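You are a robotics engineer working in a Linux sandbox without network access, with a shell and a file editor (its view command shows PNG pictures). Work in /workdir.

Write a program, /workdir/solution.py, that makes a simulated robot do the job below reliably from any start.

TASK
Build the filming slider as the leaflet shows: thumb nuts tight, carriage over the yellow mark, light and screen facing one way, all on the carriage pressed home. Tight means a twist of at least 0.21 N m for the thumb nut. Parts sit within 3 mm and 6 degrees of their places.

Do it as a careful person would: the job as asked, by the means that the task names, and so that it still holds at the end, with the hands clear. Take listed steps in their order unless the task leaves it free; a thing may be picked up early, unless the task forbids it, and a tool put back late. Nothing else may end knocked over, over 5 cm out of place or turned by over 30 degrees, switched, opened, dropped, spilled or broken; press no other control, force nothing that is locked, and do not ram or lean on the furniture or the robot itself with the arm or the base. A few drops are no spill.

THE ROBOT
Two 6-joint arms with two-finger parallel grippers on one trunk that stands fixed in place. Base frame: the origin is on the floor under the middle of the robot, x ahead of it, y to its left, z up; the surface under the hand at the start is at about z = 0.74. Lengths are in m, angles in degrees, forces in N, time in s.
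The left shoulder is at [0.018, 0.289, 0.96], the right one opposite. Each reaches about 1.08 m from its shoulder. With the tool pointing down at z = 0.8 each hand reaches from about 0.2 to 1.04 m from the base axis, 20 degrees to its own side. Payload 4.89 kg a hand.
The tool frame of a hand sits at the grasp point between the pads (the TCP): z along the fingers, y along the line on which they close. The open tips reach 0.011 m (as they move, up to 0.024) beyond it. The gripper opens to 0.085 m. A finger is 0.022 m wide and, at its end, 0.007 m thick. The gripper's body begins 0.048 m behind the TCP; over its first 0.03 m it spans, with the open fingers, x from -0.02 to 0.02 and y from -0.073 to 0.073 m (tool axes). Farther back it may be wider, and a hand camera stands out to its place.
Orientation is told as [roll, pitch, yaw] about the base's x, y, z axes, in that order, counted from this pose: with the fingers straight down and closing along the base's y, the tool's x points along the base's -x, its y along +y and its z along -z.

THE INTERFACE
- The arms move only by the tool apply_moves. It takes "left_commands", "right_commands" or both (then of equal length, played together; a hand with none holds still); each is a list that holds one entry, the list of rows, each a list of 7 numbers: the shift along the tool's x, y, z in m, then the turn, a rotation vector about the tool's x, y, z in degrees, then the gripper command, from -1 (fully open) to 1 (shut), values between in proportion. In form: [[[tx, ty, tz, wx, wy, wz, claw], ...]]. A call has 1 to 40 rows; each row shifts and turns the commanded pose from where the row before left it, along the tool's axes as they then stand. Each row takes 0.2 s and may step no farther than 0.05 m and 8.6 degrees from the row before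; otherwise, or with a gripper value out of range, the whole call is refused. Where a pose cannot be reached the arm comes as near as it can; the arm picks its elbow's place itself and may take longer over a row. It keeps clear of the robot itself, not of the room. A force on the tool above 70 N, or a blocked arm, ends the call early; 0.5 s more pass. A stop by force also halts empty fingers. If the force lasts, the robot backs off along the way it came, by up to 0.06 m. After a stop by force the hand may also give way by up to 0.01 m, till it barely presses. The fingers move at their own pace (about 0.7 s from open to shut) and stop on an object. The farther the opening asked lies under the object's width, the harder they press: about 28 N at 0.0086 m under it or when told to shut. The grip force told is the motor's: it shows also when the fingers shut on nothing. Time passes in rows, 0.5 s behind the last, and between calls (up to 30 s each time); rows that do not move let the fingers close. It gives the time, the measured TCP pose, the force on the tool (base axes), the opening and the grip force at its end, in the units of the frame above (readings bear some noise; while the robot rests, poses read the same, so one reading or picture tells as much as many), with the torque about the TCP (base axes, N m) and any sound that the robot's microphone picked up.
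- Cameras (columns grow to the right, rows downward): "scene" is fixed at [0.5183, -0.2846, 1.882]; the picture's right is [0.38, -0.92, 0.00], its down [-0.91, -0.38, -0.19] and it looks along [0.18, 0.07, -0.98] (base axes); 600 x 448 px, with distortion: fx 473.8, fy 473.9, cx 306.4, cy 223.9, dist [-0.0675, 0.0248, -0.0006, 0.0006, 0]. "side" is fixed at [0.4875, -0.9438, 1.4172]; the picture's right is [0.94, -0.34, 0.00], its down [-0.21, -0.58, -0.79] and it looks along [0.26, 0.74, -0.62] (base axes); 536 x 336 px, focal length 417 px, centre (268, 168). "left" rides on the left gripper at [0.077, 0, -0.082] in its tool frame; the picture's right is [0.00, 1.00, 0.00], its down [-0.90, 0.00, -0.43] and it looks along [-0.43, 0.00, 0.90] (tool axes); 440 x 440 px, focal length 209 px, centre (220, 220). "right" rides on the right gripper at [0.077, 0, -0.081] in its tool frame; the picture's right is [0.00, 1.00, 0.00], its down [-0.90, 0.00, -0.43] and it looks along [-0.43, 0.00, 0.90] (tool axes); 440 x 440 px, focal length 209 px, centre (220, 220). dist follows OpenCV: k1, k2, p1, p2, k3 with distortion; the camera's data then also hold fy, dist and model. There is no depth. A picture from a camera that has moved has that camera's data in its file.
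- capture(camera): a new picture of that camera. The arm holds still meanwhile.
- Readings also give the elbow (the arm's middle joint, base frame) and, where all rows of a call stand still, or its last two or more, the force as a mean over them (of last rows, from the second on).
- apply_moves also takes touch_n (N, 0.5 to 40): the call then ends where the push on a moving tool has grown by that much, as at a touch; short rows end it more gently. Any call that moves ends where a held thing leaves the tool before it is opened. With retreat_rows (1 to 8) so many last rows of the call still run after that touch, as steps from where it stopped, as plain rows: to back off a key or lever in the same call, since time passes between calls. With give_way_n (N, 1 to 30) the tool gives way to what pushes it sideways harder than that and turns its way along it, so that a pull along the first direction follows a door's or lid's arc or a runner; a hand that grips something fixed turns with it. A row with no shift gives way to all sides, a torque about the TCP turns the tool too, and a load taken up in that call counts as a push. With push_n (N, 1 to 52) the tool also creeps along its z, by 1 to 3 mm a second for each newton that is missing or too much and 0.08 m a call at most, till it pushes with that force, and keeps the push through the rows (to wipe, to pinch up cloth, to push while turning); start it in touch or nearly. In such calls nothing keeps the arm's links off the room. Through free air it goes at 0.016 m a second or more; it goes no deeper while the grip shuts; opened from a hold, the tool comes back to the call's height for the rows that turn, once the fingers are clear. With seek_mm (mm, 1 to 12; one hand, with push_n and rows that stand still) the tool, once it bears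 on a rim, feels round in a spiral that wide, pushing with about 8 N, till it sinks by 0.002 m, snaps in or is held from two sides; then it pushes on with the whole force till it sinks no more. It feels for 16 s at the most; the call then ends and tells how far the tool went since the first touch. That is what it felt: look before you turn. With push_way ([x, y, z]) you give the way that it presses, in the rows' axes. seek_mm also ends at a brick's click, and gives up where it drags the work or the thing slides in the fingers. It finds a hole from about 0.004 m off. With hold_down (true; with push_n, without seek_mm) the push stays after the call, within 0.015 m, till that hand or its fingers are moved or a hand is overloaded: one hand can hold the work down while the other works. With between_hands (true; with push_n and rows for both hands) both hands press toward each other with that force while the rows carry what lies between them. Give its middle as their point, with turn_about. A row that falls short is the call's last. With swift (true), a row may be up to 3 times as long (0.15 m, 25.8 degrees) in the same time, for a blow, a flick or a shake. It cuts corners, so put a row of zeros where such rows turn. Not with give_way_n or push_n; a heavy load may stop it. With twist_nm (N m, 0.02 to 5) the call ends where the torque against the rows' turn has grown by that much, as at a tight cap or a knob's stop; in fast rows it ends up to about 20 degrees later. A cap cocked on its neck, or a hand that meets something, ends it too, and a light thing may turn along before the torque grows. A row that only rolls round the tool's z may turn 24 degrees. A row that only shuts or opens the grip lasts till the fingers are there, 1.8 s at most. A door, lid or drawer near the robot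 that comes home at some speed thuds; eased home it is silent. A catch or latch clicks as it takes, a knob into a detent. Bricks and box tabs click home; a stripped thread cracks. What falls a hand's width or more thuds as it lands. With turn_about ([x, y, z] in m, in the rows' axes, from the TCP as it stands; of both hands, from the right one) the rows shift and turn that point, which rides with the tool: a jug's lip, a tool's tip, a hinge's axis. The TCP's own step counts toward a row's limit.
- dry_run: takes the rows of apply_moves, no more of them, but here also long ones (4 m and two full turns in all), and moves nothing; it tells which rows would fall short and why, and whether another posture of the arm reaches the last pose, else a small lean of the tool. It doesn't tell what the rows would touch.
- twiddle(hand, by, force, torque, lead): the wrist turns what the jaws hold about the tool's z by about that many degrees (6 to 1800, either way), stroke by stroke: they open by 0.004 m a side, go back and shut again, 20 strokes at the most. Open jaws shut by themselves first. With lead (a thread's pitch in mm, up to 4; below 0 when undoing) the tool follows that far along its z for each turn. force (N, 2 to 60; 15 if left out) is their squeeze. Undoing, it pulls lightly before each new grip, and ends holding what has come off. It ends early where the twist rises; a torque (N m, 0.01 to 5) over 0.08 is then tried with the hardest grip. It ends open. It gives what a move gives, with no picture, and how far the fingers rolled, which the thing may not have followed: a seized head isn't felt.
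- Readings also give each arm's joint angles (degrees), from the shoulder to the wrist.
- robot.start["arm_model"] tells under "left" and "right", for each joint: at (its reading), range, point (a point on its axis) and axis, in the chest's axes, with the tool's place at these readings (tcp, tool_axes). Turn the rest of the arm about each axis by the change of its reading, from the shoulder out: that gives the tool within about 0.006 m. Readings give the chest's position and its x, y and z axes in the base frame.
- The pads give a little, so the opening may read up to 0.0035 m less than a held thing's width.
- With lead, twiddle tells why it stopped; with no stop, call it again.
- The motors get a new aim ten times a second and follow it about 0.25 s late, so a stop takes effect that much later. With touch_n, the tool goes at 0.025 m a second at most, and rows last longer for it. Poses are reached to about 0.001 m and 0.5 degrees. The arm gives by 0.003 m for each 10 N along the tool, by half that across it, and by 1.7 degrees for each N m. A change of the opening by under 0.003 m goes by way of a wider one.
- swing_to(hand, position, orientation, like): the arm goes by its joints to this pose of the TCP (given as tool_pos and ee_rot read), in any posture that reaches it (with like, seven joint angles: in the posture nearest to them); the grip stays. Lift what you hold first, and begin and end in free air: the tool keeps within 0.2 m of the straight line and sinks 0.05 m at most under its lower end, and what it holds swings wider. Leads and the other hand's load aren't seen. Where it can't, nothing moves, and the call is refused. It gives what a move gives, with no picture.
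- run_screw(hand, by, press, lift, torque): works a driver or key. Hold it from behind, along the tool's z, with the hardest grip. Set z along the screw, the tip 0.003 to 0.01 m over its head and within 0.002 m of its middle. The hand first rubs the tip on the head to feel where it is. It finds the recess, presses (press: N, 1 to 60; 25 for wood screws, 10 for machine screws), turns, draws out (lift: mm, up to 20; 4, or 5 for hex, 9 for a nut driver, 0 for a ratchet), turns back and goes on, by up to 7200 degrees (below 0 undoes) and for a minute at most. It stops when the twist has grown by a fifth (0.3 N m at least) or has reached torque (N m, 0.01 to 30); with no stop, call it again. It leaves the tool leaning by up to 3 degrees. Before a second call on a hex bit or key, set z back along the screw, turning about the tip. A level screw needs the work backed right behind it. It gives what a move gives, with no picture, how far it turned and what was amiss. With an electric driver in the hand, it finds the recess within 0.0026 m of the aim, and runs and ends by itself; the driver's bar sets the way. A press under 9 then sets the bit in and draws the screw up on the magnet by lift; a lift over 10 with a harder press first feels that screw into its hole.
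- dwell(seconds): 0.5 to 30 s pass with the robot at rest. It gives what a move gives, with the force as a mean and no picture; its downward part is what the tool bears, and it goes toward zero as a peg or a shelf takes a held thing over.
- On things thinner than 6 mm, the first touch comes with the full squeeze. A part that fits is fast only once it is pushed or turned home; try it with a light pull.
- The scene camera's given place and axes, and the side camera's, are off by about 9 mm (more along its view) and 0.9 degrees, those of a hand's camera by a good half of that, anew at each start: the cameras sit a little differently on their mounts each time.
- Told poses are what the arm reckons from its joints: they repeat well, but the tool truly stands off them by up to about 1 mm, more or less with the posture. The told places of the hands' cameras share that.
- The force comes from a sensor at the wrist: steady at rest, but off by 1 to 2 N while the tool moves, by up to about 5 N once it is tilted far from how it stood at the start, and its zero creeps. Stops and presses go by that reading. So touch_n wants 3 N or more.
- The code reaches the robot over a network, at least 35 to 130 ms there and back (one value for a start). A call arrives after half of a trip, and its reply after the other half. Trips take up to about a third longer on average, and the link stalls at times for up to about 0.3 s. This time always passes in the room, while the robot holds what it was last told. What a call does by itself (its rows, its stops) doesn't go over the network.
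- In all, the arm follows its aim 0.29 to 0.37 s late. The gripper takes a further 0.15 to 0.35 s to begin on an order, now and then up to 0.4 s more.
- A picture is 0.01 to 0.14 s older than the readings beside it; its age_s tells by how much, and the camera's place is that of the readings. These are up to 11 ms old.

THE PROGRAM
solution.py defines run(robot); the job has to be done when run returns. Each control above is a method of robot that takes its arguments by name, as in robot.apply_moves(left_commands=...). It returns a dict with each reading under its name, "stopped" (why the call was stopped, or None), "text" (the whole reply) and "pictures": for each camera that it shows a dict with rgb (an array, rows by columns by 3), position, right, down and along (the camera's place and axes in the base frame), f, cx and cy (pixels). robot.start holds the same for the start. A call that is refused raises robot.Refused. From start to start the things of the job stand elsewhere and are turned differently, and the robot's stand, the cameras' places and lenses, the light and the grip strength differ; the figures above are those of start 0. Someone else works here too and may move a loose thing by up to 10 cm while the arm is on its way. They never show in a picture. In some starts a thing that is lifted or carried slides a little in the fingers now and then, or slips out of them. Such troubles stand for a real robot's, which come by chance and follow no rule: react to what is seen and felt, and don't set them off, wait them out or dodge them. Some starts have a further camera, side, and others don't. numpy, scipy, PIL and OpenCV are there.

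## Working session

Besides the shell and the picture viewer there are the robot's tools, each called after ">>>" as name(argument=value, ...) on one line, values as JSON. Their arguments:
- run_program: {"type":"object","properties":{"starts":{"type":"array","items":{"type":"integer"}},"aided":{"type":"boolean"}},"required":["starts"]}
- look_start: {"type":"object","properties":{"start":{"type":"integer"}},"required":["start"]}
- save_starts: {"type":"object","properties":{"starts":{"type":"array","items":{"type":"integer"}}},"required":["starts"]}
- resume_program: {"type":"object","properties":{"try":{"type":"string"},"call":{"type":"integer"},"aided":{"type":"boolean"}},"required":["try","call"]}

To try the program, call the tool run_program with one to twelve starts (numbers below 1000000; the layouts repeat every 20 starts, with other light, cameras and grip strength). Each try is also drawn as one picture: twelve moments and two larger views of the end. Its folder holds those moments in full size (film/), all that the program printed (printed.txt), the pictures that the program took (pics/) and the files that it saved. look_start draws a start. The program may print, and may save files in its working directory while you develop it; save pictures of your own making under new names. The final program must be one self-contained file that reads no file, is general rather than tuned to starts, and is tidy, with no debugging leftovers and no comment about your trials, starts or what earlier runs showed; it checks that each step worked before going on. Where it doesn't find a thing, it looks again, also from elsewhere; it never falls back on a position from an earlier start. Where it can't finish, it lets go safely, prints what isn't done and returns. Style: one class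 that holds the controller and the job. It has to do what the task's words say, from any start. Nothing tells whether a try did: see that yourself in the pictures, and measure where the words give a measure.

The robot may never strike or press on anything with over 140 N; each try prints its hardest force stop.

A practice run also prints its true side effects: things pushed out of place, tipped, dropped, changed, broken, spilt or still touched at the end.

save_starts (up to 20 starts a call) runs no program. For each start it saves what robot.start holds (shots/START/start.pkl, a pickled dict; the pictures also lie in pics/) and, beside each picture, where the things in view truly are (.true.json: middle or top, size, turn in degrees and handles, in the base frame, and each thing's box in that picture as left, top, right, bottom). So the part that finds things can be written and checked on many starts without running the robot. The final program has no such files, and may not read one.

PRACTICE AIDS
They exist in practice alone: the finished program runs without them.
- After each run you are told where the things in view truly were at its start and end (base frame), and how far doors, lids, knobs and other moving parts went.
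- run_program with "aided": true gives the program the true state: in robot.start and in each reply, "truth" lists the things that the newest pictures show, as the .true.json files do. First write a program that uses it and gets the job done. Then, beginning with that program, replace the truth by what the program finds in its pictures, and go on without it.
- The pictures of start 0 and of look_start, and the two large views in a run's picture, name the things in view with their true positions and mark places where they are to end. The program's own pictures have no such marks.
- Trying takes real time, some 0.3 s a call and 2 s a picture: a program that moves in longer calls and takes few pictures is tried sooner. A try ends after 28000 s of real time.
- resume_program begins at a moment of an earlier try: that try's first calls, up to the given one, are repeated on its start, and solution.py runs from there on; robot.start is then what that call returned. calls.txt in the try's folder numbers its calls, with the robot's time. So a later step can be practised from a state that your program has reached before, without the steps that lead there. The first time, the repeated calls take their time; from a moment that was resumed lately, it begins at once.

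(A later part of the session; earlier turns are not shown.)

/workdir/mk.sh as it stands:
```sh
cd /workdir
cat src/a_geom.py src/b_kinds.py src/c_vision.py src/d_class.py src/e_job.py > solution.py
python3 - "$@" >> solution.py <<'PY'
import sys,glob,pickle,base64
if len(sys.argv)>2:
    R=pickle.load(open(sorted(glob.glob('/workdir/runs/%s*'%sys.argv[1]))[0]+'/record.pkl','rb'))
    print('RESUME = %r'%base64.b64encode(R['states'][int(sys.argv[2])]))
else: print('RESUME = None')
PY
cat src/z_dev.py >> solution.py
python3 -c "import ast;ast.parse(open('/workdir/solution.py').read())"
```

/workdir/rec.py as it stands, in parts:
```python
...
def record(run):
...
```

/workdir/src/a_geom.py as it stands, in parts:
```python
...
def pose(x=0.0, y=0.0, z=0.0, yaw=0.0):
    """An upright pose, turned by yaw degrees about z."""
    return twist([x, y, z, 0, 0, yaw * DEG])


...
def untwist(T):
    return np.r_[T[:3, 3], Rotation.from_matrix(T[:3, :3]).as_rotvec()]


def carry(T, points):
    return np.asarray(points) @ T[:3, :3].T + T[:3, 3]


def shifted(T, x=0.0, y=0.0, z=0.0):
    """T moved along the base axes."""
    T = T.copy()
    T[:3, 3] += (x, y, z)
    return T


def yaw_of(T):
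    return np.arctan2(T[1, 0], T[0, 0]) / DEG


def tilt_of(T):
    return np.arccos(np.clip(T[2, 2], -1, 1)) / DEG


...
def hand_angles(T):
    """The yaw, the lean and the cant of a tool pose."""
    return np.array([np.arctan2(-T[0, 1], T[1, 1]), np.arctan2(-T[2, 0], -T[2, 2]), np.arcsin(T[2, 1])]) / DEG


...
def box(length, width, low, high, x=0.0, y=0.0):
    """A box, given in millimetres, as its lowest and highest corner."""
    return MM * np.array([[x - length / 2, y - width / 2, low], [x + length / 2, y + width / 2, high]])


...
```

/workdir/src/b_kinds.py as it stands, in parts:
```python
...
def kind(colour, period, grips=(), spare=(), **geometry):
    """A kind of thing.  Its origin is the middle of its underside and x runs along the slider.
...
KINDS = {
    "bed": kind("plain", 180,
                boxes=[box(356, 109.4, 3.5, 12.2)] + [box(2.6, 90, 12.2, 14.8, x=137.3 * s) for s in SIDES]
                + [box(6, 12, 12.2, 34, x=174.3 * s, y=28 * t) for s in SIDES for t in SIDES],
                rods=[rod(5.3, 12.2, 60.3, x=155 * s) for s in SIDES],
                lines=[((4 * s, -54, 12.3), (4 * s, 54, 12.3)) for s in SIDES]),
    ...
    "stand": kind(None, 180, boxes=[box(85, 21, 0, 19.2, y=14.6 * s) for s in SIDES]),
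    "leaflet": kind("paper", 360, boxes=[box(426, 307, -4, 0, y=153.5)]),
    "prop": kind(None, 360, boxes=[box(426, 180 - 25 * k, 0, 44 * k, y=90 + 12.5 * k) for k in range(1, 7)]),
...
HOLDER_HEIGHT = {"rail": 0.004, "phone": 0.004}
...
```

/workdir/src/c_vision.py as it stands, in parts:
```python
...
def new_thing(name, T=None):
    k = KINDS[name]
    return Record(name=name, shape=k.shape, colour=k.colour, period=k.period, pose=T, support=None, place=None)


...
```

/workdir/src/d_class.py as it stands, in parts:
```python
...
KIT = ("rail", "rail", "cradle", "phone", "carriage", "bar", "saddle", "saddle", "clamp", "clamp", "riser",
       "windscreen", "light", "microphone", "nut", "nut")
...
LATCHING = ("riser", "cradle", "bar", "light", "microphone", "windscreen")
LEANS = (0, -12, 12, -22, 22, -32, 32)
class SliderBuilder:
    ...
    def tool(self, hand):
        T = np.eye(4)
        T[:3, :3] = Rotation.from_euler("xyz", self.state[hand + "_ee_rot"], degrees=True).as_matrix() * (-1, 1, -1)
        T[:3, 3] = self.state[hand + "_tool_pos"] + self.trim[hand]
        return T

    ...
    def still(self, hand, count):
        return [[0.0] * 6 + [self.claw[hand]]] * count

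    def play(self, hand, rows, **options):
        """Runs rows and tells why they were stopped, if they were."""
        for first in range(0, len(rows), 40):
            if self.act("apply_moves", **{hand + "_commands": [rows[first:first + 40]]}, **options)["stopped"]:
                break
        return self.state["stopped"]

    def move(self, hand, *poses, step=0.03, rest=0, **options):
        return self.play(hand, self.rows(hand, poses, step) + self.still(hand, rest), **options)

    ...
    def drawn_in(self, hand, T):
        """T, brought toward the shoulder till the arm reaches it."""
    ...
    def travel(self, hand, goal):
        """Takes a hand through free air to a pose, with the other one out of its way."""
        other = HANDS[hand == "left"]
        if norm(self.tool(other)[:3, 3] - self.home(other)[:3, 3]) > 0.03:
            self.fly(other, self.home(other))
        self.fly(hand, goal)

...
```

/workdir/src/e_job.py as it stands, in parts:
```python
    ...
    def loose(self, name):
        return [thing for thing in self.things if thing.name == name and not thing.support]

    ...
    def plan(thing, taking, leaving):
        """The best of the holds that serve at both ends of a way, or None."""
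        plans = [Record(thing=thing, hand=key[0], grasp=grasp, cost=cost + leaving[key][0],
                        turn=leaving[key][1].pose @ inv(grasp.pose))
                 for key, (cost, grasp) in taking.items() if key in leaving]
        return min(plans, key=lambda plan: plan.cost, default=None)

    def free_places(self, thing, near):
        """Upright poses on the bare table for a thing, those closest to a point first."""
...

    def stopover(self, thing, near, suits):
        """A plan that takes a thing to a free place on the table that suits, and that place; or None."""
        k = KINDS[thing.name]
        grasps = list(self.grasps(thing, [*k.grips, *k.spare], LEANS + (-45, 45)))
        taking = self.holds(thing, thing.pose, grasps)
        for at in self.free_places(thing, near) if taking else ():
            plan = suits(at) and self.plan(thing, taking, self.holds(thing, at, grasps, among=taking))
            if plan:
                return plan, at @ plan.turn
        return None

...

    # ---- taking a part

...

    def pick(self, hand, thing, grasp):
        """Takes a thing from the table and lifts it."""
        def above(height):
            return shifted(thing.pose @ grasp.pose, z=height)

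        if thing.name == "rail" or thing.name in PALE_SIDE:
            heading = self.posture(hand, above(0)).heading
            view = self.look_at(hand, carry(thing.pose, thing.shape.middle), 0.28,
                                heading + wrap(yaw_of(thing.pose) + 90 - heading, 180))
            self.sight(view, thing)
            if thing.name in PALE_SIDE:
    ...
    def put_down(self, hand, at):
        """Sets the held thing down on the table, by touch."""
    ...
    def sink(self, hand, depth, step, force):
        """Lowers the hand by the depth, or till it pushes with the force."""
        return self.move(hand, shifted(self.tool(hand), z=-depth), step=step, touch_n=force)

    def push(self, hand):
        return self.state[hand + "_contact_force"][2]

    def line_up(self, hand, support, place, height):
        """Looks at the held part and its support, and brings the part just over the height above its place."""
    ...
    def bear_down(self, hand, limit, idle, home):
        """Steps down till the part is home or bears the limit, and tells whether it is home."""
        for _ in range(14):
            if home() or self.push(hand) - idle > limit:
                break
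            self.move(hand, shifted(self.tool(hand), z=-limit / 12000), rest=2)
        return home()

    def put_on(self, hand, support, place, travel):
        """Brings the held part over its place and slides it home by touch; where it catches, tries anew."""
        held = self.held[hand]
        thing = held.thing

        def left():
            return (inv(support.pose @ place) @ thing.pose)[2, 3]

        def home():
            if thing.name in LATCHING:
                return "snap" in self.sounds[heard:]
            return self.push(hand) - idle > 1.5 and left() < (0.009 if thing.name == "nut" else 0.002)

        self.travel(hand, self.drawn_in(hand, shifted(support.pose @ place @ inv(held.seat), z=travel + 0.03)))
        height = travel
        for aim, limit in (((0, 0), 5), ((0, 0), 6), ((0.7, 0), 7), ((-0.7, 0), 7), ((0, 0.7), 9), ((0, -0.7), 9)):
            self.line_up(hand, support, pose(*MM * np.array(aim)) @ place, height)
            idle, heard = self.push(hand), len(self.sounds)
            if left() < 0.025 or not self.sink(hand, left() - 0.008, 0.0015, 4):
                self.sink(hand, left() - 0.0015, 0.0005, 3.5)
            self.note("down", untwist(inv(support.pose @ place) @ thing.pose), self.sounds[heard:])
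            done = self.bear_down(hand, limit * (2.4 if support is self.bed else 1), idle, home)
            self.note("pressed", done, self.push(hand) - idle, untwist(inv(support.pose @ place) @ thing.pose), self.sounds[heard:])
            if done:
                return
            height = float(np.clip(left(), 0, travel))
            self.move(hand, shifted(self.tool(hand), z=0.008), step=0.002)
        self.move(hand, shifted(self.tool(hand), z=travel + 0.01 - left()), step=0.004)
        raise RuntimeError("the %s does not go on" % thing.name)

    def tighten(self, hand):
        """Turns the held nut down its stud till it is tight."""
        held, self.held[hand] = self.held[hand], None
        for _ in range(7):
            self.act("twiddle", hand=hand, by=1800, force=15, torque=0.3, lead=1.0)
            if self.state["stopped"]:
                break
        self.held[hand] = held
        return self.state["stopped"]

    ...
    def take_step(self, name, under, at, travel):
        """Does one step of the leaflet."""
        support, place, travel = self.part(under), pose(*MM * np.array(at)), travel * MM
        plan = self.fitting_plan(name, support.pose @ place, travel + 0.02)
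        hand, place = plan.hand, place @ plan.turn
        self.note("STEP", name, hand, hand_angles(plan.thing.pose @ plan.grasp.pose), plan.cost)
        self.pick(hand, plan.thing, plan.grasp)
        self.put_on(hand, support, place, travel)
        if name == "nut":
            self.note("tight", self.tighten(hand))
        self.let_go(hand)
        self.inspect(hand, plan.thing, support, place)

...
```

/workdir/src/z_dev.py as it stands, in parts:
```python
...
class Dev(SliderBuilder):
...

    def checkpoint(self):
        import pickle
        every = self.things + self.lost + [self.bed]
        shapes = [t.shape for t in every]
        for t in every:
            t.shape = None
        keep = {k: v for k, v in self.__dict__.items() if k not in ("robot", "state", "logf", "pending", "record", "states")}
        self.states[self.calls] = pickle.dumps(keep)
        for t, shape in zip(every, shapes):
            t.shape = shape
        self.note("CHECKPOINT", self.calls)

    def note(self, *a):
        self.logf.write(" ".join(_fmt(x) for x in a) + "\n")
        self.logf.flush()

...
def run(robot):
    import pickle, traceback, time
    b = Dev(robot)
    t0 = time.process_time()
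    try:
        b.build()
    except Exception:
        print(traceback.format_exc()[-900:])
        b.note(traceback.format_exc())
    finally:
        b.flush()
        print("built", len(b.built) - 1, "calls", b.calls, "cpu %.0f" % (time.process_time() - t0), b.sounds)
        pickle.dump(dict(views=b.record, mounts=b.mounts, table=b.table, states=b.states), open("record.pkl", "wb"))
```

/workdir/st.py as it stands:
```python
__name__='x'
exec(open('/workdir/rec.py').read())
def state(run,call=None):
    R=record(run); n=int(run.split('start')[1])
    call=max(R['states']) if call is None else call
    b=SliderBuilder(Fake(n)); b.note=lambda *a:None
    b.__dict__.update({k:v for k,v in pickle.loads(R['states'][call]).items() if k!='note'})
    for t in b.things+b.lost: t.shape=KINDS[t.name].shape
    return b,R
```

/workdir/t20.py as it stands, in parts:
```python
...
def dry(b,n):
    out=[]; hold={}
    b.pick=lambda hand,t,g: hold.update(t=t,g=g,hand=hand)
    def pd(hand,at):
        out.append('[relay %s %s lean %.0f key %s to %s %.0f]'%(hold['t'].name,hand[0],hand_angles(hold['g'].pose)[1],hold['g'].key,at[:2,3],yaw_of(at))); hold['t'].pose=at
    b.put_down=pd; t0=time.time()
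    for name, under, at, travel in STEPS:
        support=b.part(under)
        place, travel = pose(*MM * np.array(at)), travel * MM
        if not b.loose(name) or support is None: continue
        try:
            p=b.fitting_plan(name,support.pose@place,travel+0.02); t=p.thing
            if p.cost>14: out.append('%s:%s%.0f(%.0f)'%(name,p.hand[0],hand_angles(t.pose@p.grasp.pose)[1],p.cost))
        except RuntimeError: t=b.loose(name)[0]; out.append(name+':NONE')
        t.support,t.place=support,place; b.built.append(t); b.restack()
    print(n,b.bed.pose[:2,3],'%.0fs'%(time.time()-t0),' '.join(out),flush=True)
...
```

View /workdir/v/a.png

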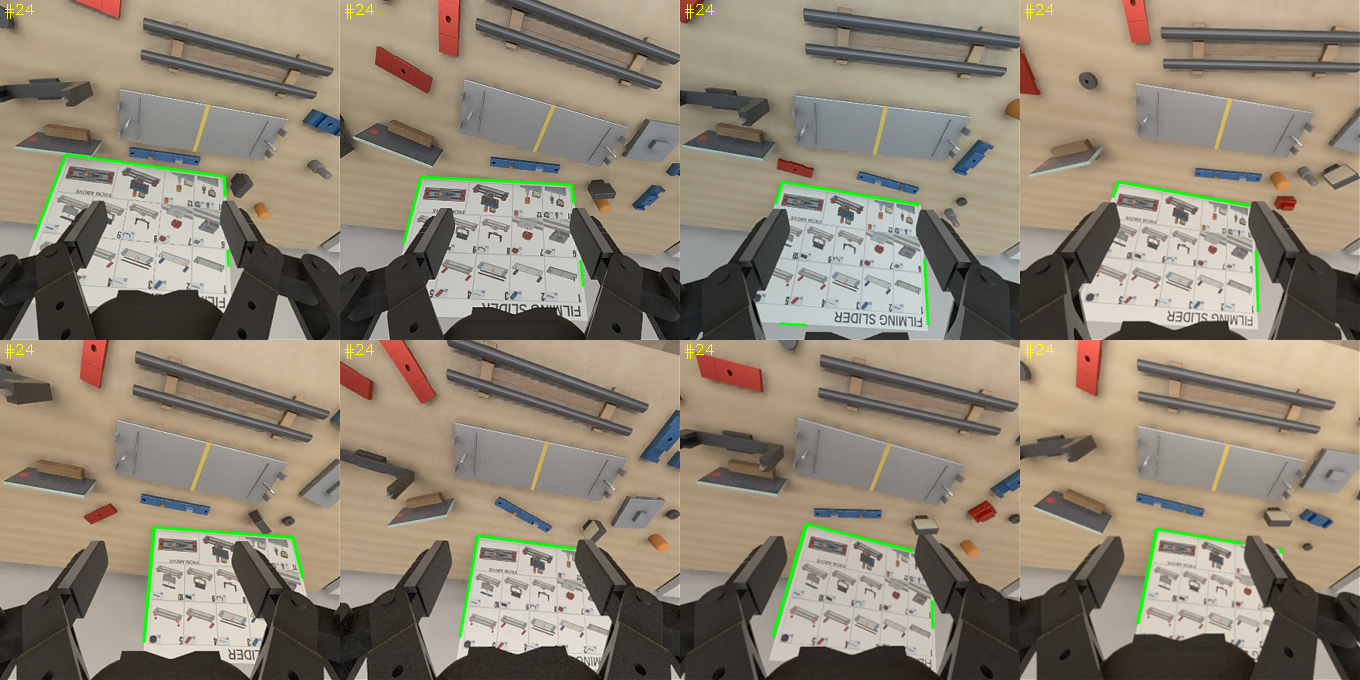

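```bash
cd /workdir && python3 - <<'EOF'
p='src/b_kinds.py'; s=open(p).read()
s=s.replace('''    "leaflet": kind(''','''    "tower": kind(None, 180, boxes=[box(180, 28, 50, 170 + 25 * k, y=0) for k in range(3)]),
    "leaflet": kind(''').replace(", y=0) for k in range(3)]),",") for k in range(3)]),")
open(p,'w').write(s)
p='src/e_job.py'; s=open(p).read()
s=s.replace('''        plans = [Record(thing=thing, hand=key[0], grasp=grasp, cost=cost + leaving[key][0],
                        turn=leaving[key][1].pose @ inv(grasp.pose))
                 for key, (cost, grasp) in taking.items() if key in leaving]
        return min(plans, key=lambda plan: plan.cost, default=None)
''','''        plans = [Record(thing=thing, hand=key[0], grasp=leaving[key][1], cost=cost + leaving[key][0],
                        turn=grasp.pose @ inv(leaving[key][1].pose))
                 for key, (cost, grasp) in taking.items() if key in leaving]
        return min(plans, key=lambda plan: plan.cost, default=None)
''')
a=s.index('    def stopover'); b=s.index('    # ---- taking a part')
s=s[:a]+'''    def stop_over(self, thing, near, suits):
        """Takes a thing to a free place on the table that suits, and tells whether there was a way to."""
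        k = KINDS[thing.name]
        grasps = list(self.grasps(thing, [*k.grips, *k.spare], LEANS + (-6, 6, -45, 45)))
        taking = self.holds(thing, thing.pose, grasps)
        for at in self.free_places(thing, near) if taking else ():
            plan = suits(at) and self.plan(thing, taking, self.holds(thing, at, grasps, among=taking))
            if plan:
                self.note("RELAY", thing.name, plan.hand, hand_angles(at @ plan.grasp.pose), plan.grasp.key, at[:2, 3], yaw_of(at))
                self.pick(plan)
                self.put_down(plan.hand, at)
                return True
        return False

    def make_room(self):
        """Moves the parts that the slider would keep the hands from once it has grown tall."""
        tower = new_thing("tower", self.bed.pose)

        def handy(thing, at):
            self.things.append(tower)
            holds = self.holds(thing, at, self.grasps(thing, KINDS[thing.name].grips, LEANS))
            self.things.pop()
            return bool(holds)

        for name in ("bar", "light", "microphone", "windscreen"):
            for thing in self.loose(name):
                if not handy(thing, thing.pose):
                    self.stop_over(thing, carry(self.bed.pose, [0, -0.15, 0]), partial(handy, thing))

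    def fitting_plan(self, name, goal, rise):
        """A plan that takes a loose part of that name to the goal; moves it or a neighbour first if need be."""
        things = self.loose(name)
        grasps = list(self.grasps(things[0], KINDS[name].grips, LEANS[:1] if name == "nut" else LEANS))

        def direct(thing, at, limit=np.inf):
            plan = tilt_of(at) < 1 and self.plan(thing, self.holds(thing, at, grasps, among=leaving), leaving)
            return plan if plan and plan.cost < limit else None

        for _ in range(4):
            leaving = self.holds(things[0], goal, grasps, rise)
            plans = [direct(thing, thing.pose) for thing in things]
            if any(plans):
                return min(filter(None, plans), key=lambda plan: plan.cost)
            least = 2 * min((cost for cost, _ in leaving.values()), default=0)
            moves = [(thing, (thing.pose + goal)[:3, 3] / 2, partial(direct, thing, limit=least + more))
                     for more in (6, 25) for thing in things if leaving]
            spot = (things[0].pose if leaving else goal)[:3, 3]
            moves += [(other, other.pose[:3, 3], lambda at: norm(at[:3, 3] - spot) > 0.2)
                      for other in sorted(self.things, key=lambda other: norm(other.pose[:3, 3] - spot))
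                      if other.name in KIT and other.name not in (name, *HOLDER_HEIGHT) and not other.support
                      and norm(other.pose[:3, 3] - spot) < 0.17]
            if not any(self.stop_over(*move) for move in moves):
                break
        raise RuntimeError("no hand can take the %s to its place" % name)

'''+s[b:]
s=s.replace('''    def pick(self, hand, thing, grasp):
        """Takes a thing from the table and lifts it."""
        def above(height):''','''    def pick(self, plan):
        """Takes a thing from the table and lifts it."""
        hand, thing, grasp = plan.hand, plan.thing, plan.grasp
        thing.pose = thing.pose @ plan.turn

        def above(height):''')
s=s.replace('''        hand, place = plan.hand, place @ plan.turn
        self.note("STEP", name, hand, hand_angles(plan.thing.pose @ plan.grasp.pose), plan.cost)
        self.pick(hand, plan.thing, plan.grasp)
''','''        hand = plan.hand
        self.note("STEP", name, hand, hand_angles(plan.thing.pose @ plan.turn @ plan.grasp.pose), plan.cost)
        self.pick(plan)
''')
s=s.replace('''        plan = self.fitting_plan(name, support.pose @ place, travel + 0.02)
''','''        if name == "cradle":
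            self.make_room()
        plan = self.fitting_plan(name, support.pose @ place, travel + 0.02)
''')
a=s.index('    def put_on'); b=s.index('    def tighten')
s=s[:a]+'''    def feel_round(self, hand):
        """Searches in a small spiral, pushing lightly, for the way down; tells whether the hand sank."""
        height = self.tool(hand)[2, 3]
        self.play(hand, self.still(hand, 3), push_n=9, seek_mm=3, push_way=[float(-c) for c in self.tool(hand)[2, :3]])
        return height - self.tool(hand)[2, 3] > 0.0015

    def put_on(self, hand, support, place, travel):
        """Brings the held part over its place and slides it home by touch; where it catches, tries anew."""
        held = self.held[hand]
        thing = held.thing

        def left():
            return (inv(support.pose @ place) @ thing.pose)[2, 3]

        def home():
            if thing.name in LATCHING:
                return "snap" in self.sounds[heard:]
            return self.push(hand) - idle > 1.5 and left() < (0.009 if thing.name == "nut" else 0.002)

        self.travel(hand, self.drawn_in(hand, shifted(support.pose @ place @ inv(held.seat), z=travel + 0.03)))
        height, sturdy = travel, support is self.bed
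        for attempt in range(4):
            self.line_up(hand, support, place, height)
            idle, heard = self.push(hand), len(self.sounds)
            for _ in range(3):
                if left() < 0.025 or not self.sink(hand, left() - 0.008, 0.0015, 4):
                    if left() > 0.002:
                        self.sink(hand, left() - 0.0015, 0.0005, 3.5)
                self.note("down", untwist(inv(support.pose @ place) @ thing.pose), self.sounds[heard:])
                self.bear_down(hand, 10 if sturdy else 5.5 + attempt, idle, home)
                self.note("pressed", home(), self.push(hand) - idle, untwist(inv(support.pose @ place) @ thing.pose), self.sounds[heard:])
                if home() or not (sturdy or attempt) or not self.feel_round(hand) or home():
                    break
            self.note("felt", home(), self.push(hand) - idle, untwist(inv(support.pose @ place) @ thing.pose), self.sounds[heard:])
            if home():
                return
            height = float(np.clip(left(), 0, travel))
            self.move(hand, shifted(self.tool(hand), z=0.008), step=0.002)
        self.move(hand, shifted(self.tool(hand), z=travel + 0.01 - left()), step=0.004)
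        raise RuntimeError("the %s does not go on" % thing.name)

'''+s[b:]
s=s.replace('''        """Steps down till the part is home or bears the limit, and tells whether it is home."""''','''        """Steps down till the part is home or bears the limit."""''').replace('''rest=2)
        return home()
''','''rest=2)
''')
open(p,'w').write(s)
p='src/z_dev.py'; s=open(p).read()
s=s.replace('''    def checkpoint(self):
        import pickle
''','''    def checkpoint(self):
        import pickle
        if STOP is not None and len(self.built) > STOP:
            raise KeyboardInterrupt
''').replace("    except Exception:\n","    except (Exception, KeyboardInterrupt):\n").replace("traceback.format_exc()[-900:]","traceback.format_exc()[-300:]")
open(p,'w').write(s)
p='mk.sh'; s=open(p).read()
s=s.replace("else: print('RESUME = None')\n","else: print('RESUME = None')\nimport os\nprint('STOP = %s'%os.environ.get('STOP','None'))\n")
open(p,'w').write(s)
p='t20.py'; s=open(p).read()
s=s.replace("b.pick=lambda hand,t,g: hold.update(t=t,g=g,hand=hand)","b.pick=lambda p: hold.update(t=p.thing,g=p.grasp,hand=p.hand)")
s=s.replace("        try:\n","        try:\n            if name=='cradle': b.make_room()\n")
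s=s.replace("hand_angles(t.pose@p.grasp.pose)","hand_angles(p.grasp.pose)")
open(p,'w').write(s)
EOF
cat > t24.py <<'EOF'
exec(open('st.py').read()); exec(open('t20.py').read().split("\n",1)[1])
for run in sys.argv[1:]:
    R=record(run); b,R=state(run,min(R['states'])); dry(b,run)
EOF
(python3 t24.py 017_start9 017_start0 017_start1 017_start4 > v/a.txt 2>&1 & python3 t24.py 017_start5 017_start6 017_start13 017_start17 > v/b.txt 2>&1; wait); cat v/a.txt v/b.txt; grep -m2 CHECKPOINT runs/017_start6/log.txt runs/017_start0/log.txt; STOP=2 sh mk.sh 017_start6 30
```

```text
017_start9 [ 0.72 -0.05] 17s [relay bar r lean 0 key (1, 0, 0) to [ 0.55 -0.2 ] 0]
017_start0 [ 0.8  -0.12] 12s saddle:l32(45) riser:r12(18) [relay bar r lean 0 key (1, 0, 0) to [0.68 0.11] 0] [relay light l lean 32 key (0, 180, 32) to [ 0.89 -0.1 ] 90] microphone:l22(26) windscreen:l22(32)
017_start1 [ 0.75 -0.03] 12s saddle:l12(23) microphone:l12(17)
017_start4 [ 0.64 -0.02] 15s 
017_start5 [ 0.66 -0.17] 19s microphone:l12(15)
017_start6 [ 0.62 -0.06] 16s 
017_start13 [ 0.63 -0.18] 15s saddle:r22(29) clamp:r22(29) [relay cradle r lean 0 key (1, 180, 0) to [ 0.55 -0.4 ] 0]
017_start17 [ 0.73 -0.09] 19s saddle:l12(26) [relay nut l lean 0 key (0, 0, 0) to [0.83 0.01] 0]
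runs/017_start6/log.txt:CHECKPOINT 30
runs/017_start6/log.txt:CHECKPOINT 114
runs/017_start0/log.txt:CHECKPOINT 30
runs/017_start0/log.txt:CHECKPOINT 139
```

```bash
cd /workdir && cat mk.sh && wc -l src/*.py && cat src/a_geom.py src/b_kinds.py
```

```text
cd /workdir
cat src/a_geom.py src/b_kinds.py src/c_vision.py src/d_class.py src/e_job.py > solution.py
python3 - "$@" >> solution.py <<'PY'
import sys,glob,pickle,base64
if len(sys.argv)>2:
    R=pickle.load(open(sorted(glob.glob('/workdir/runs/%s*'%sys.argv[1]))[0]+'/record.pkl','rb'))
    print('RESUME = %r'%base64.b64encode(R['states'][int(sys.argv[2])]))
else: print('RESUME = None')
import os
print('STOP = %s'%os.environ.get('STOP','None'))
PY
cat src/z_dev.py >> solution.py
python3 -c "import ast;ast.parse(open('/workdir/solution.py').read())"
  194 src/a_geom.py
   93 src/b_kinds.py
  355 src/c_vision.py
  302 src/d_class.py
  545 src/e_job.py
  106 src/z_dev.py
    8 src/z_dev1.py
   28 src/z_exp.py
 1631 total
"""Builds the filming slider with two arms.

Every part is described by a few boxes and cylinders.  These shapes are fitted to the edges in the
hand cameras' pictures: to calibrate the cameras, to find the parts on the table, to see how a part
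sits in the fingers and to see where it has to go.  Parts are set down by touch, pressed or screwed
home, and looked at again before the next step.  Lengths are in metres unless a shape gives them in
millimetres; poses are 4 x 4 matrices in the base frame.
"""
from functools import lru_cache, partial
from types import SimpleNamespace as Record

import cv2
import numpy as np
from numpy.linalg import inv, norm
from scipy.spatial.transform import Rotation

MM = 0.001
DEG = np.pi / 180
HANDS = ("left", "right")


# ------------------------------------------------------------------------------------ poses

def pose(x=0.0, y=0.0, z=0.0, yaw=0.0):
    """An upright pose, turned by yaw degrees about z."""
    return twist([x, y, z, 0, 0, yaw * DEG])


def twist(step):
    """The pose of a shift and a rotation vector."""
    T = np.eye(4)
    T[:3, :3] = cv2.Rodrigues(np.array(step[3:], float))[0]
    T[:3, 3] = step[:3]
    return T


def untwist(T):
    return np.r_[T[:3, 3], Rotation.from_matrix(T[:3, :3]).as_rotvec()]


def carry(T, points):
    return np.asarray(points) @ T[:3, :3].T + T[:3, 3]


def shifted(T, x=0.0, y=0.0, z=0.0):
    """T moved along the base axes."""
    T = T.copy()
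    T[:3, 3] += (x, y, z)
    return T


def yaw_of(T):
    return np.arctan2(T[1, 0], T[0, 0]) / DEG


def tilt_of(T):
    return np.arccos(np.clip(T[2, 2], -1, 1)) / DEG


def hand_pose(position, yaw=0.0, lean=0.0, cant=0.0):
    """A tool pose with the fingers down, leaning by degrees away from the camera's side and canted to one finger's."""
    return pose(*position, yaw) @ twist([0, 0, 0, cant * DEG, 0, 0]) @ twist([0, 0, 0, 0, (180 - lean) * DEG, 0])


def hand_angles(T):
    """The yaw, the lean and the cant of a tool pose."""
    return np.array([np.arctan2(-T[0, 1], T[1, 1]), np.arctan2(-T[2, 0], -T[2, 2]), np.arcsin(T[2, 1])]) / DEG


def wrap(angle, period=360.0):
    return (angle + period / 2) % period - period / 2


# ----------------------------------------------------------------------------------- shapes

def box(length, width, low, high, x=0.0, y=0.0):
    """A box, given in millimetres, as its lowest and highest corner."""
    return MM * np.array([[x - length / 2, y - width / 2, low], [x + length / 2, y + width / 2, high]])


def rod(diameter, low, high, x=0.0, y=0.0, axis=2):
    """A cylinder along an axis, given in millimetres; x and y place it on the two following axes."""
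    order = [(axis + 1) % 3, (axis + 2) % 3, axis]
    return Record(r=diameter * MM / 2, low=low * MM, high=high * MM, at=MM * np.array([x, y]), order=order)


def rim(cylinder, height, count):
    """Points round a cylinder and the tangents there."""
    angle = (np.arange(count) + 0.5) * 2 * np.pi / count
    ring = np.c_[np.cos(angle), np.sin(angle)]
    points, tangents = np.zeros((2, count, 3))
    points[:, cylinder.order] = np.c_[cylinder.at + cylinder.r * ring, np.full(count, height)]
    tangents[:, cylinder.order[:2]] = np.c_[-ring[:, 1], ring[:, 0]]
    return points, tangents


def stroke(start, end):
    """Points along a straight edge and the tangents there."""
    length = norm(end - start)
    count = int(np.clip(length / 0.00153, 2, 12 + length / 0.0053))
    points = start + np.outer((np.arange(count) + 0.5) / count, end - start)
    return points, np.tile((end - start) / length, (count, 1))


def inside(shape, points, margin=0.0):
    """Which points lie in the shape, grown by the margin."""
    found = np.zeros(len(points), bool)
    for low, high in shape.boxes:
        found |= ((points > low - margin) & (points < high + margin)).all(1)
    for c in shape.rods:
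        q = points[:, c.order]
        found |= ((norm(q[:, :2] - c.at, axis=1) < c.r + margin)
                  & (q[:, 2] > c.low - margin) & (q[:, 2] < c.high + margin))
    return found


def make_shape(boxes=(), rods=(), holes=(), lines=()):
    """A union of boxes and cylinders with its edges; holes and lines are drawn on its surface."""
    shape = Record(boxes=list(boxes), rods=list(rods), hulls=[])
    edges = []
    probe = 0.00021
    for corners in boxes:
        shape.hulls.append(np.array([[x, y, z] for x in corners[:, 0] for y in corners[:, 1] for z in corners[:, 2]]))
        for axis in range(3):
            u, v = np.eye(3)[[(axis + 1) % 3, (axis + 2) % 3]]
            for i in (0, 1):
                for j in (0, 1):
                    start, end = (corners[i] * u + corners[j] * v + corners[k] * np.eye(3)[axis] for k in (0, 1))
                    points, tangents = stroke(start, end)
                    solid = sum(inside(shape, points + probe * (a * u + b * v)).astype(int)
                                for a in (-1, 1) for b in (-1, 1))
                    edges.append((points[solid % 2 == 1], tangents[solid % 2 == 1]))
    for c in rods:
        shape.hulls.append(np.vstack([rim(c, height, 16)[0] for height in (c.low, c.high)]))
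        edges += [rim(c, height, int(12 + c.r / 0.00053)) for height in (c.low, c.high)]
    edges += [rim(c, c.high, 20) for c in holes]
    edges += [stroke(MM * np.array(start, float), MM * np.array(end, float)) for start, end in lines]
    shape.points, shape.tangents = (np.vstack(column) for column in zip(*edges))
    corners = np.vstack(shape.hulls or [shape.points])
    shape.low, shape.high = corners.min(0), corners.max(0)
    shape.bounds = np.array([hull.min(0) for hull in shape.hulls]), np.array([hull.max(0) for hull in shape.hulls])
    shape.middle = (shape.low + shape.high) / 2
    shape.radius = norm(shape.high - shape.middle)
    flanks = [stroke(*ends)[0] for c in rods for ends in zip(rim(c, c.low, 8)[0], rim(c, c.high, 8)[0])]
    shape.probes = np.vstack([shape.points[::3], corners] + [points[::2] for points in flanks])
    return shape


def hides(shape, points, eye, margin=-0.00015):
    """Which points the shape, grown by the margin, hides from the eye."""
    ray = eye - points
    ray[np.abs(ray) < 1e-9] = 1e-9
    hidden = np.zeros(len(points), bool)
    for low, high in shape.boxes:
        a, b = (low - margin - points) / ray, (high + margin - points) / ray
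        hidden |= np.maximum(np.minimum(a, b).max(1), 0) < np.minimum(np.maximum(a, b).min(1), 1)
    for c in shape.rods:
        q, d = points[:, c.order], ray[:, c.order]
        offset = q[:, :2] - c.at
        square = (d[:, :2] ** 2).sum(1)
        nearest = -(offset * d[:, :2]).sum(1) / square
        half = np.sqrt(np.maximum(nearest ** 2 - ((offset ** 2).sum(1) - (c.r + margin) ** 2) / square, 0))
        a, b = (c.low - margin - q[:, 2]) / d[:, 2], (c.high + margin - q[:, 2]) / d[:, 2]
        enter = np.maximum(np.maximum(nearest - half, np.minimum(a, b)), 0)
        hidden |= enter < np.minimum(np.minimum(nearest + half, np.maximum(a, b)), 1)
    return hidden


def edges_from(shape, eye):
    """The shape's edges, with the flanks of its cylinders as the eye sees them."""
    edges = [(shape.points, shape.tangents)]
    for c in shape.rods:
        offset = eye[c.order[:2]] - c.at
        if norm(offset) > 1.2 * c.r:
            for side in (-1, 1):
                angle = np.arctan2(offset[1], offset[0]) + side * np.arccos(c.r / norm(offset))
                ends = np.zeros((2, 3))
                ends[:, c.order[:2]] = c.at + c.r * np.array([np.cos(angle), np.sin(angle)])
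                ends[:, c.order[2]] = c.low, c.high
                edges.append(stroke(*ends))
    return (np.vstack(column) for column in zip(*edges))


def touching(shape, T, other, other_T, margin):
    """Whether two shapes come within the margin of each other."""
    for a, b, relative in ((shape, other, inv(other_T) @ T), (other, shape, inv(T) @ other_T)):
        middle = carry(relative, a.middle)
        if norm(middle - np.clip(middle, b.low, b.high)) > a.radius + 2 * margin:
            return False
        points = carry(relative, a.probes)
        points = points[((points > b.low - margin) & (points < b.high + margin)).all(1)]
        if len(points) and inside(b, points, margin).any():
            return True
    return False


# ------------------------------------------------------------------------------------ the kit

def kind(colour, period, grips=(), spare=(), **geometry):
    """A kind of thing.  Its origin is the middle of its underside and x runs along the slider.

    period is the turn after which it looks the same (0 if it is round).  The grips serve to fit it,
    the spare ones only to move it on the table.
    """
    return Record(colour=colour, period=period, grips=grips, spare=spare, shape=make_shape(**geometry))


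def pinch(yaw, width, tip, aside=0, lean=0, x=0, y=0):
    """A grip: the tool's yaw and lean against the thing; in millimetres the width there, the height of
    the fingertips, their offset toward the camera, and the place on the thing."""
    return Record(yaw=yaw, width=width * MM, tip=tip * MM, aside=aside * MM, lean=lean, x=x * MM, y=y * MM)


SIDES = (-1, 1)
KINDS = {
    "bed": kind("plain", 180,
                boxes=[box(356, 109.4, 3.5, 12.2)] + [box(2.6, 90, 12.2, 14.8, x=137.3 * s) for s in SIDES]
                + [box(6, 12, 12.2, 34, x=174.3 * s, y=28 * t) for s in SIDES for t in SIDES],
                rods=[rod(5.3, 12.2, 60.3, x=155 * s) for s in SIDES],
                lines=[((4 * s, -54, 12.3), (4 * s, 54, 12.3)) for s in SIDES]),
    "saddle": kind("blue", 180, [pinch(90, 30, 6)], [pinch(90, 30, 2.5, y=33)],
                   boxes=[box(30, 90.4, 0, 12), box(30, 40, 12, 19.8)]
                   + [box(30, 8.4, 12, 19.4, y=41 * s) for s in SIDES],
                   holes=[rod(7.4, 0, 19.8)]),
    "rail": kind("plain", 180, [pinch(0, 15, 2.5)], [pinch(0, 15, 2.5, x=60)],
                 rods=[rod(14.4, -169, 169, y=7.5, axis=0)]),
    "clamp": kind("red", 180, [pinch(90, 30, 2.5)], [pinch(90, 30, 2.5, y=33)],
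                  boxes=[box(30, 90, 4, 12.2), box(30, 39, 0, 4)] + [box(30, 8.2, 0, 4, y=40.9 * s) for s in SIDES],
                  holes=[rod(7.4, 0, 12.2)]),
    "nut": kind("plain", 0, [pinch(0, 27.5, 5)], rods=[rod(27.5, 0, 16.6)], holes=[rod(6.3, 0, 16.6)]),
    "carriage": kind("plain", 180, [pinch(0, 20, 18.7), pinch(90, 32, 18.7)],
                     boxes=[box(95.4, 91.4, 8.6, 17.5), box(31.8, 20, 17.5, 28.8), box(95.4, 40, 0, 8.6)]
                     + [box(95.4, 9, 0, 8.6, y=41.2 * s) for s in SIDES]),
    "riser": kind("red", 180, [pinch(0, 36, 6), pinch(90, 50, 6)],
                  boxes=[box(49.7, 36, 0, 23.5), box(31.8, 19.8, 23.5, 35)]),
    "cradle": kind("plain", 180, [pinch(0, 36, 3, 9, -8)], [pinch(90, 13, 62, x=81.25), pinch(0, 24, 66, x=81.25)],
                   boxes=[box(49.6, 35.6, 0, 13), box(175.5, 23.6, 13, 19)]
                   + [box(13, 23.6, 19, 92, x=81.25 * s) for s in SIDES]
                   + [box(8.25, 7.3, 19, 46.5, x=70.625 * s, y=8.15 * t) for s in SIDES for t in SIDES],
                   rods=[rod(7.6, 92, 101.5, x=81 * s) for s in SIDES]),
    "phone": kind("plain", 360, [pinch(0, 8, 48)], boxes=[box(146, 7.8, 0, 70.4)]),
    "bar": kind("blue", 360, [pinch(0, 24, 2)], [pinch(90, 18, 12.5, x=-35)] + [pinch(0, 24, 2, x=60 * s) for s in SIDES],
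                boxes=[box(179.8, 23.9, 0, 11), box(18, 10.3, 11, 22.2, x=-35)], rods=[rod(8.6, 11, 23, x=35)],
                holes=[rod(9, 0, 11, x=81 * s) for s in SIDES]),
    "light": kind("plain", 360, [pinch(0, 22, 28), pinch(90, 56, 28)],
                  boxes=[box(31.5, 26, 0, 13), box(55.4, 21.4, 13, 52)]),
    "microphone": kind("plain", 0, [pinch(0, 18, 31)], rods=[rod(27.8, 0, 25.2), rod(17.9, 25.2, 55)]),
    "windscreen": kind("orange", 0, [pinch(0, 34, 14)], rods=[rod(33.8, 0, 39)]),
    "rack": kind(None, 180, boxes=[box(200, 14, 0, 4)] + [box(20, 68, 0, 12, x=107 * s) for s in SIDES]),
    "stand": kind(None, 180, boxes=[box(85, 21, 0, 19.2, y=14.6 * s) for s in SIDES]),
    "tower": kind(None, 180, boxes=[box(180, 28, 50, 170 + 25 * k) for k in range(3)]),
    "leaflet": kind("paper", 360, boxes=[box(426, 307, -4, 0, y=153.5)]),
    "prop": kind(None, 360, boxes=[box(426, 180 - 25 * k, 0, 44 * k, y=90 + 12.5 * k) for k in range(1, 7)]),
}
LEAFLET_SLOPE = twist([0, 0, 0, 60 * DEG, 0, 0])
PALE_SIDE = {"phone": 1, "light": -1}
HOLDER_HEIGHT = {"rail": 0.004, "phone": 0.004}


def fingertip(opening):
    """How far the fingertips reach beyond the TCP at an opening."""
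    return 0.024 - 0.06 + np.sqrt(0.06 ** 2 - (opening / 2 - 0.005) ** 2)


@lru_cache(maxsize=None)
def gripper_shape(opening_mm):
    """The fingers and the palm in the tool's frame."""
    half, tip = opening_mm / 2, fingertip(opening_mm * MM) / MM
    boxes = [box(44, 76, -92, -64), box(36, 40, -64, -51)]
    for near, far, width, low, high in ((half, half + 7.5, 22, tip - 38, tip),
                                        (half + 7.5, half + 14, 15, tip - 38, tip - 6),
                                        (half, half + 18, 28, tip - 50, tip - 36),
                                        (half + 18, half + 30, 28, tip - 56, tip - 41),
                                        (0.7 * half + 2, 0.65 * half + 46, 39, -60, tip - 50),
                                        (0.3 * half + 4, 0.27 * half + 62, 39, -92, -60)):
        boxes += [box(width, far - near, low, high, y=s * (near + far) / 2) for s in SIDES]
    return make_shape(boxes)


HAND_BODY = make_shape([box(32, 26, -113, -81, x=82), box(26, 32, -118, -81, x=-41), box(36, 12, -122, -102, x=50)],
                       [rod(76, -200, -92)])
FINGER_LINES = (((11, 49.2, 7), (11, 49.2, -22)), ((11, 44.1, 7), (11, 44.1, -22)), ((11, 44, 7.6), (11, 48.5, 7.6)),
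                ((7, 42.3, 10), (-7, 42.3, 10)), ((-11, 42.6, 6), (-11, 42.6, -20)),
                ((11, 44.6, -26.5), (11, 48.8, -26.5)))
FINGER_EDGES = make_shape(lines=[np.array(line) * (1, s, 1) for line in FINGER_LINES for s in SIDES])
CAMERA_AT = np.array([0.0769, 0, -0.0815])
SIGHT = np.array([-0.37, 0, 0.93])
```

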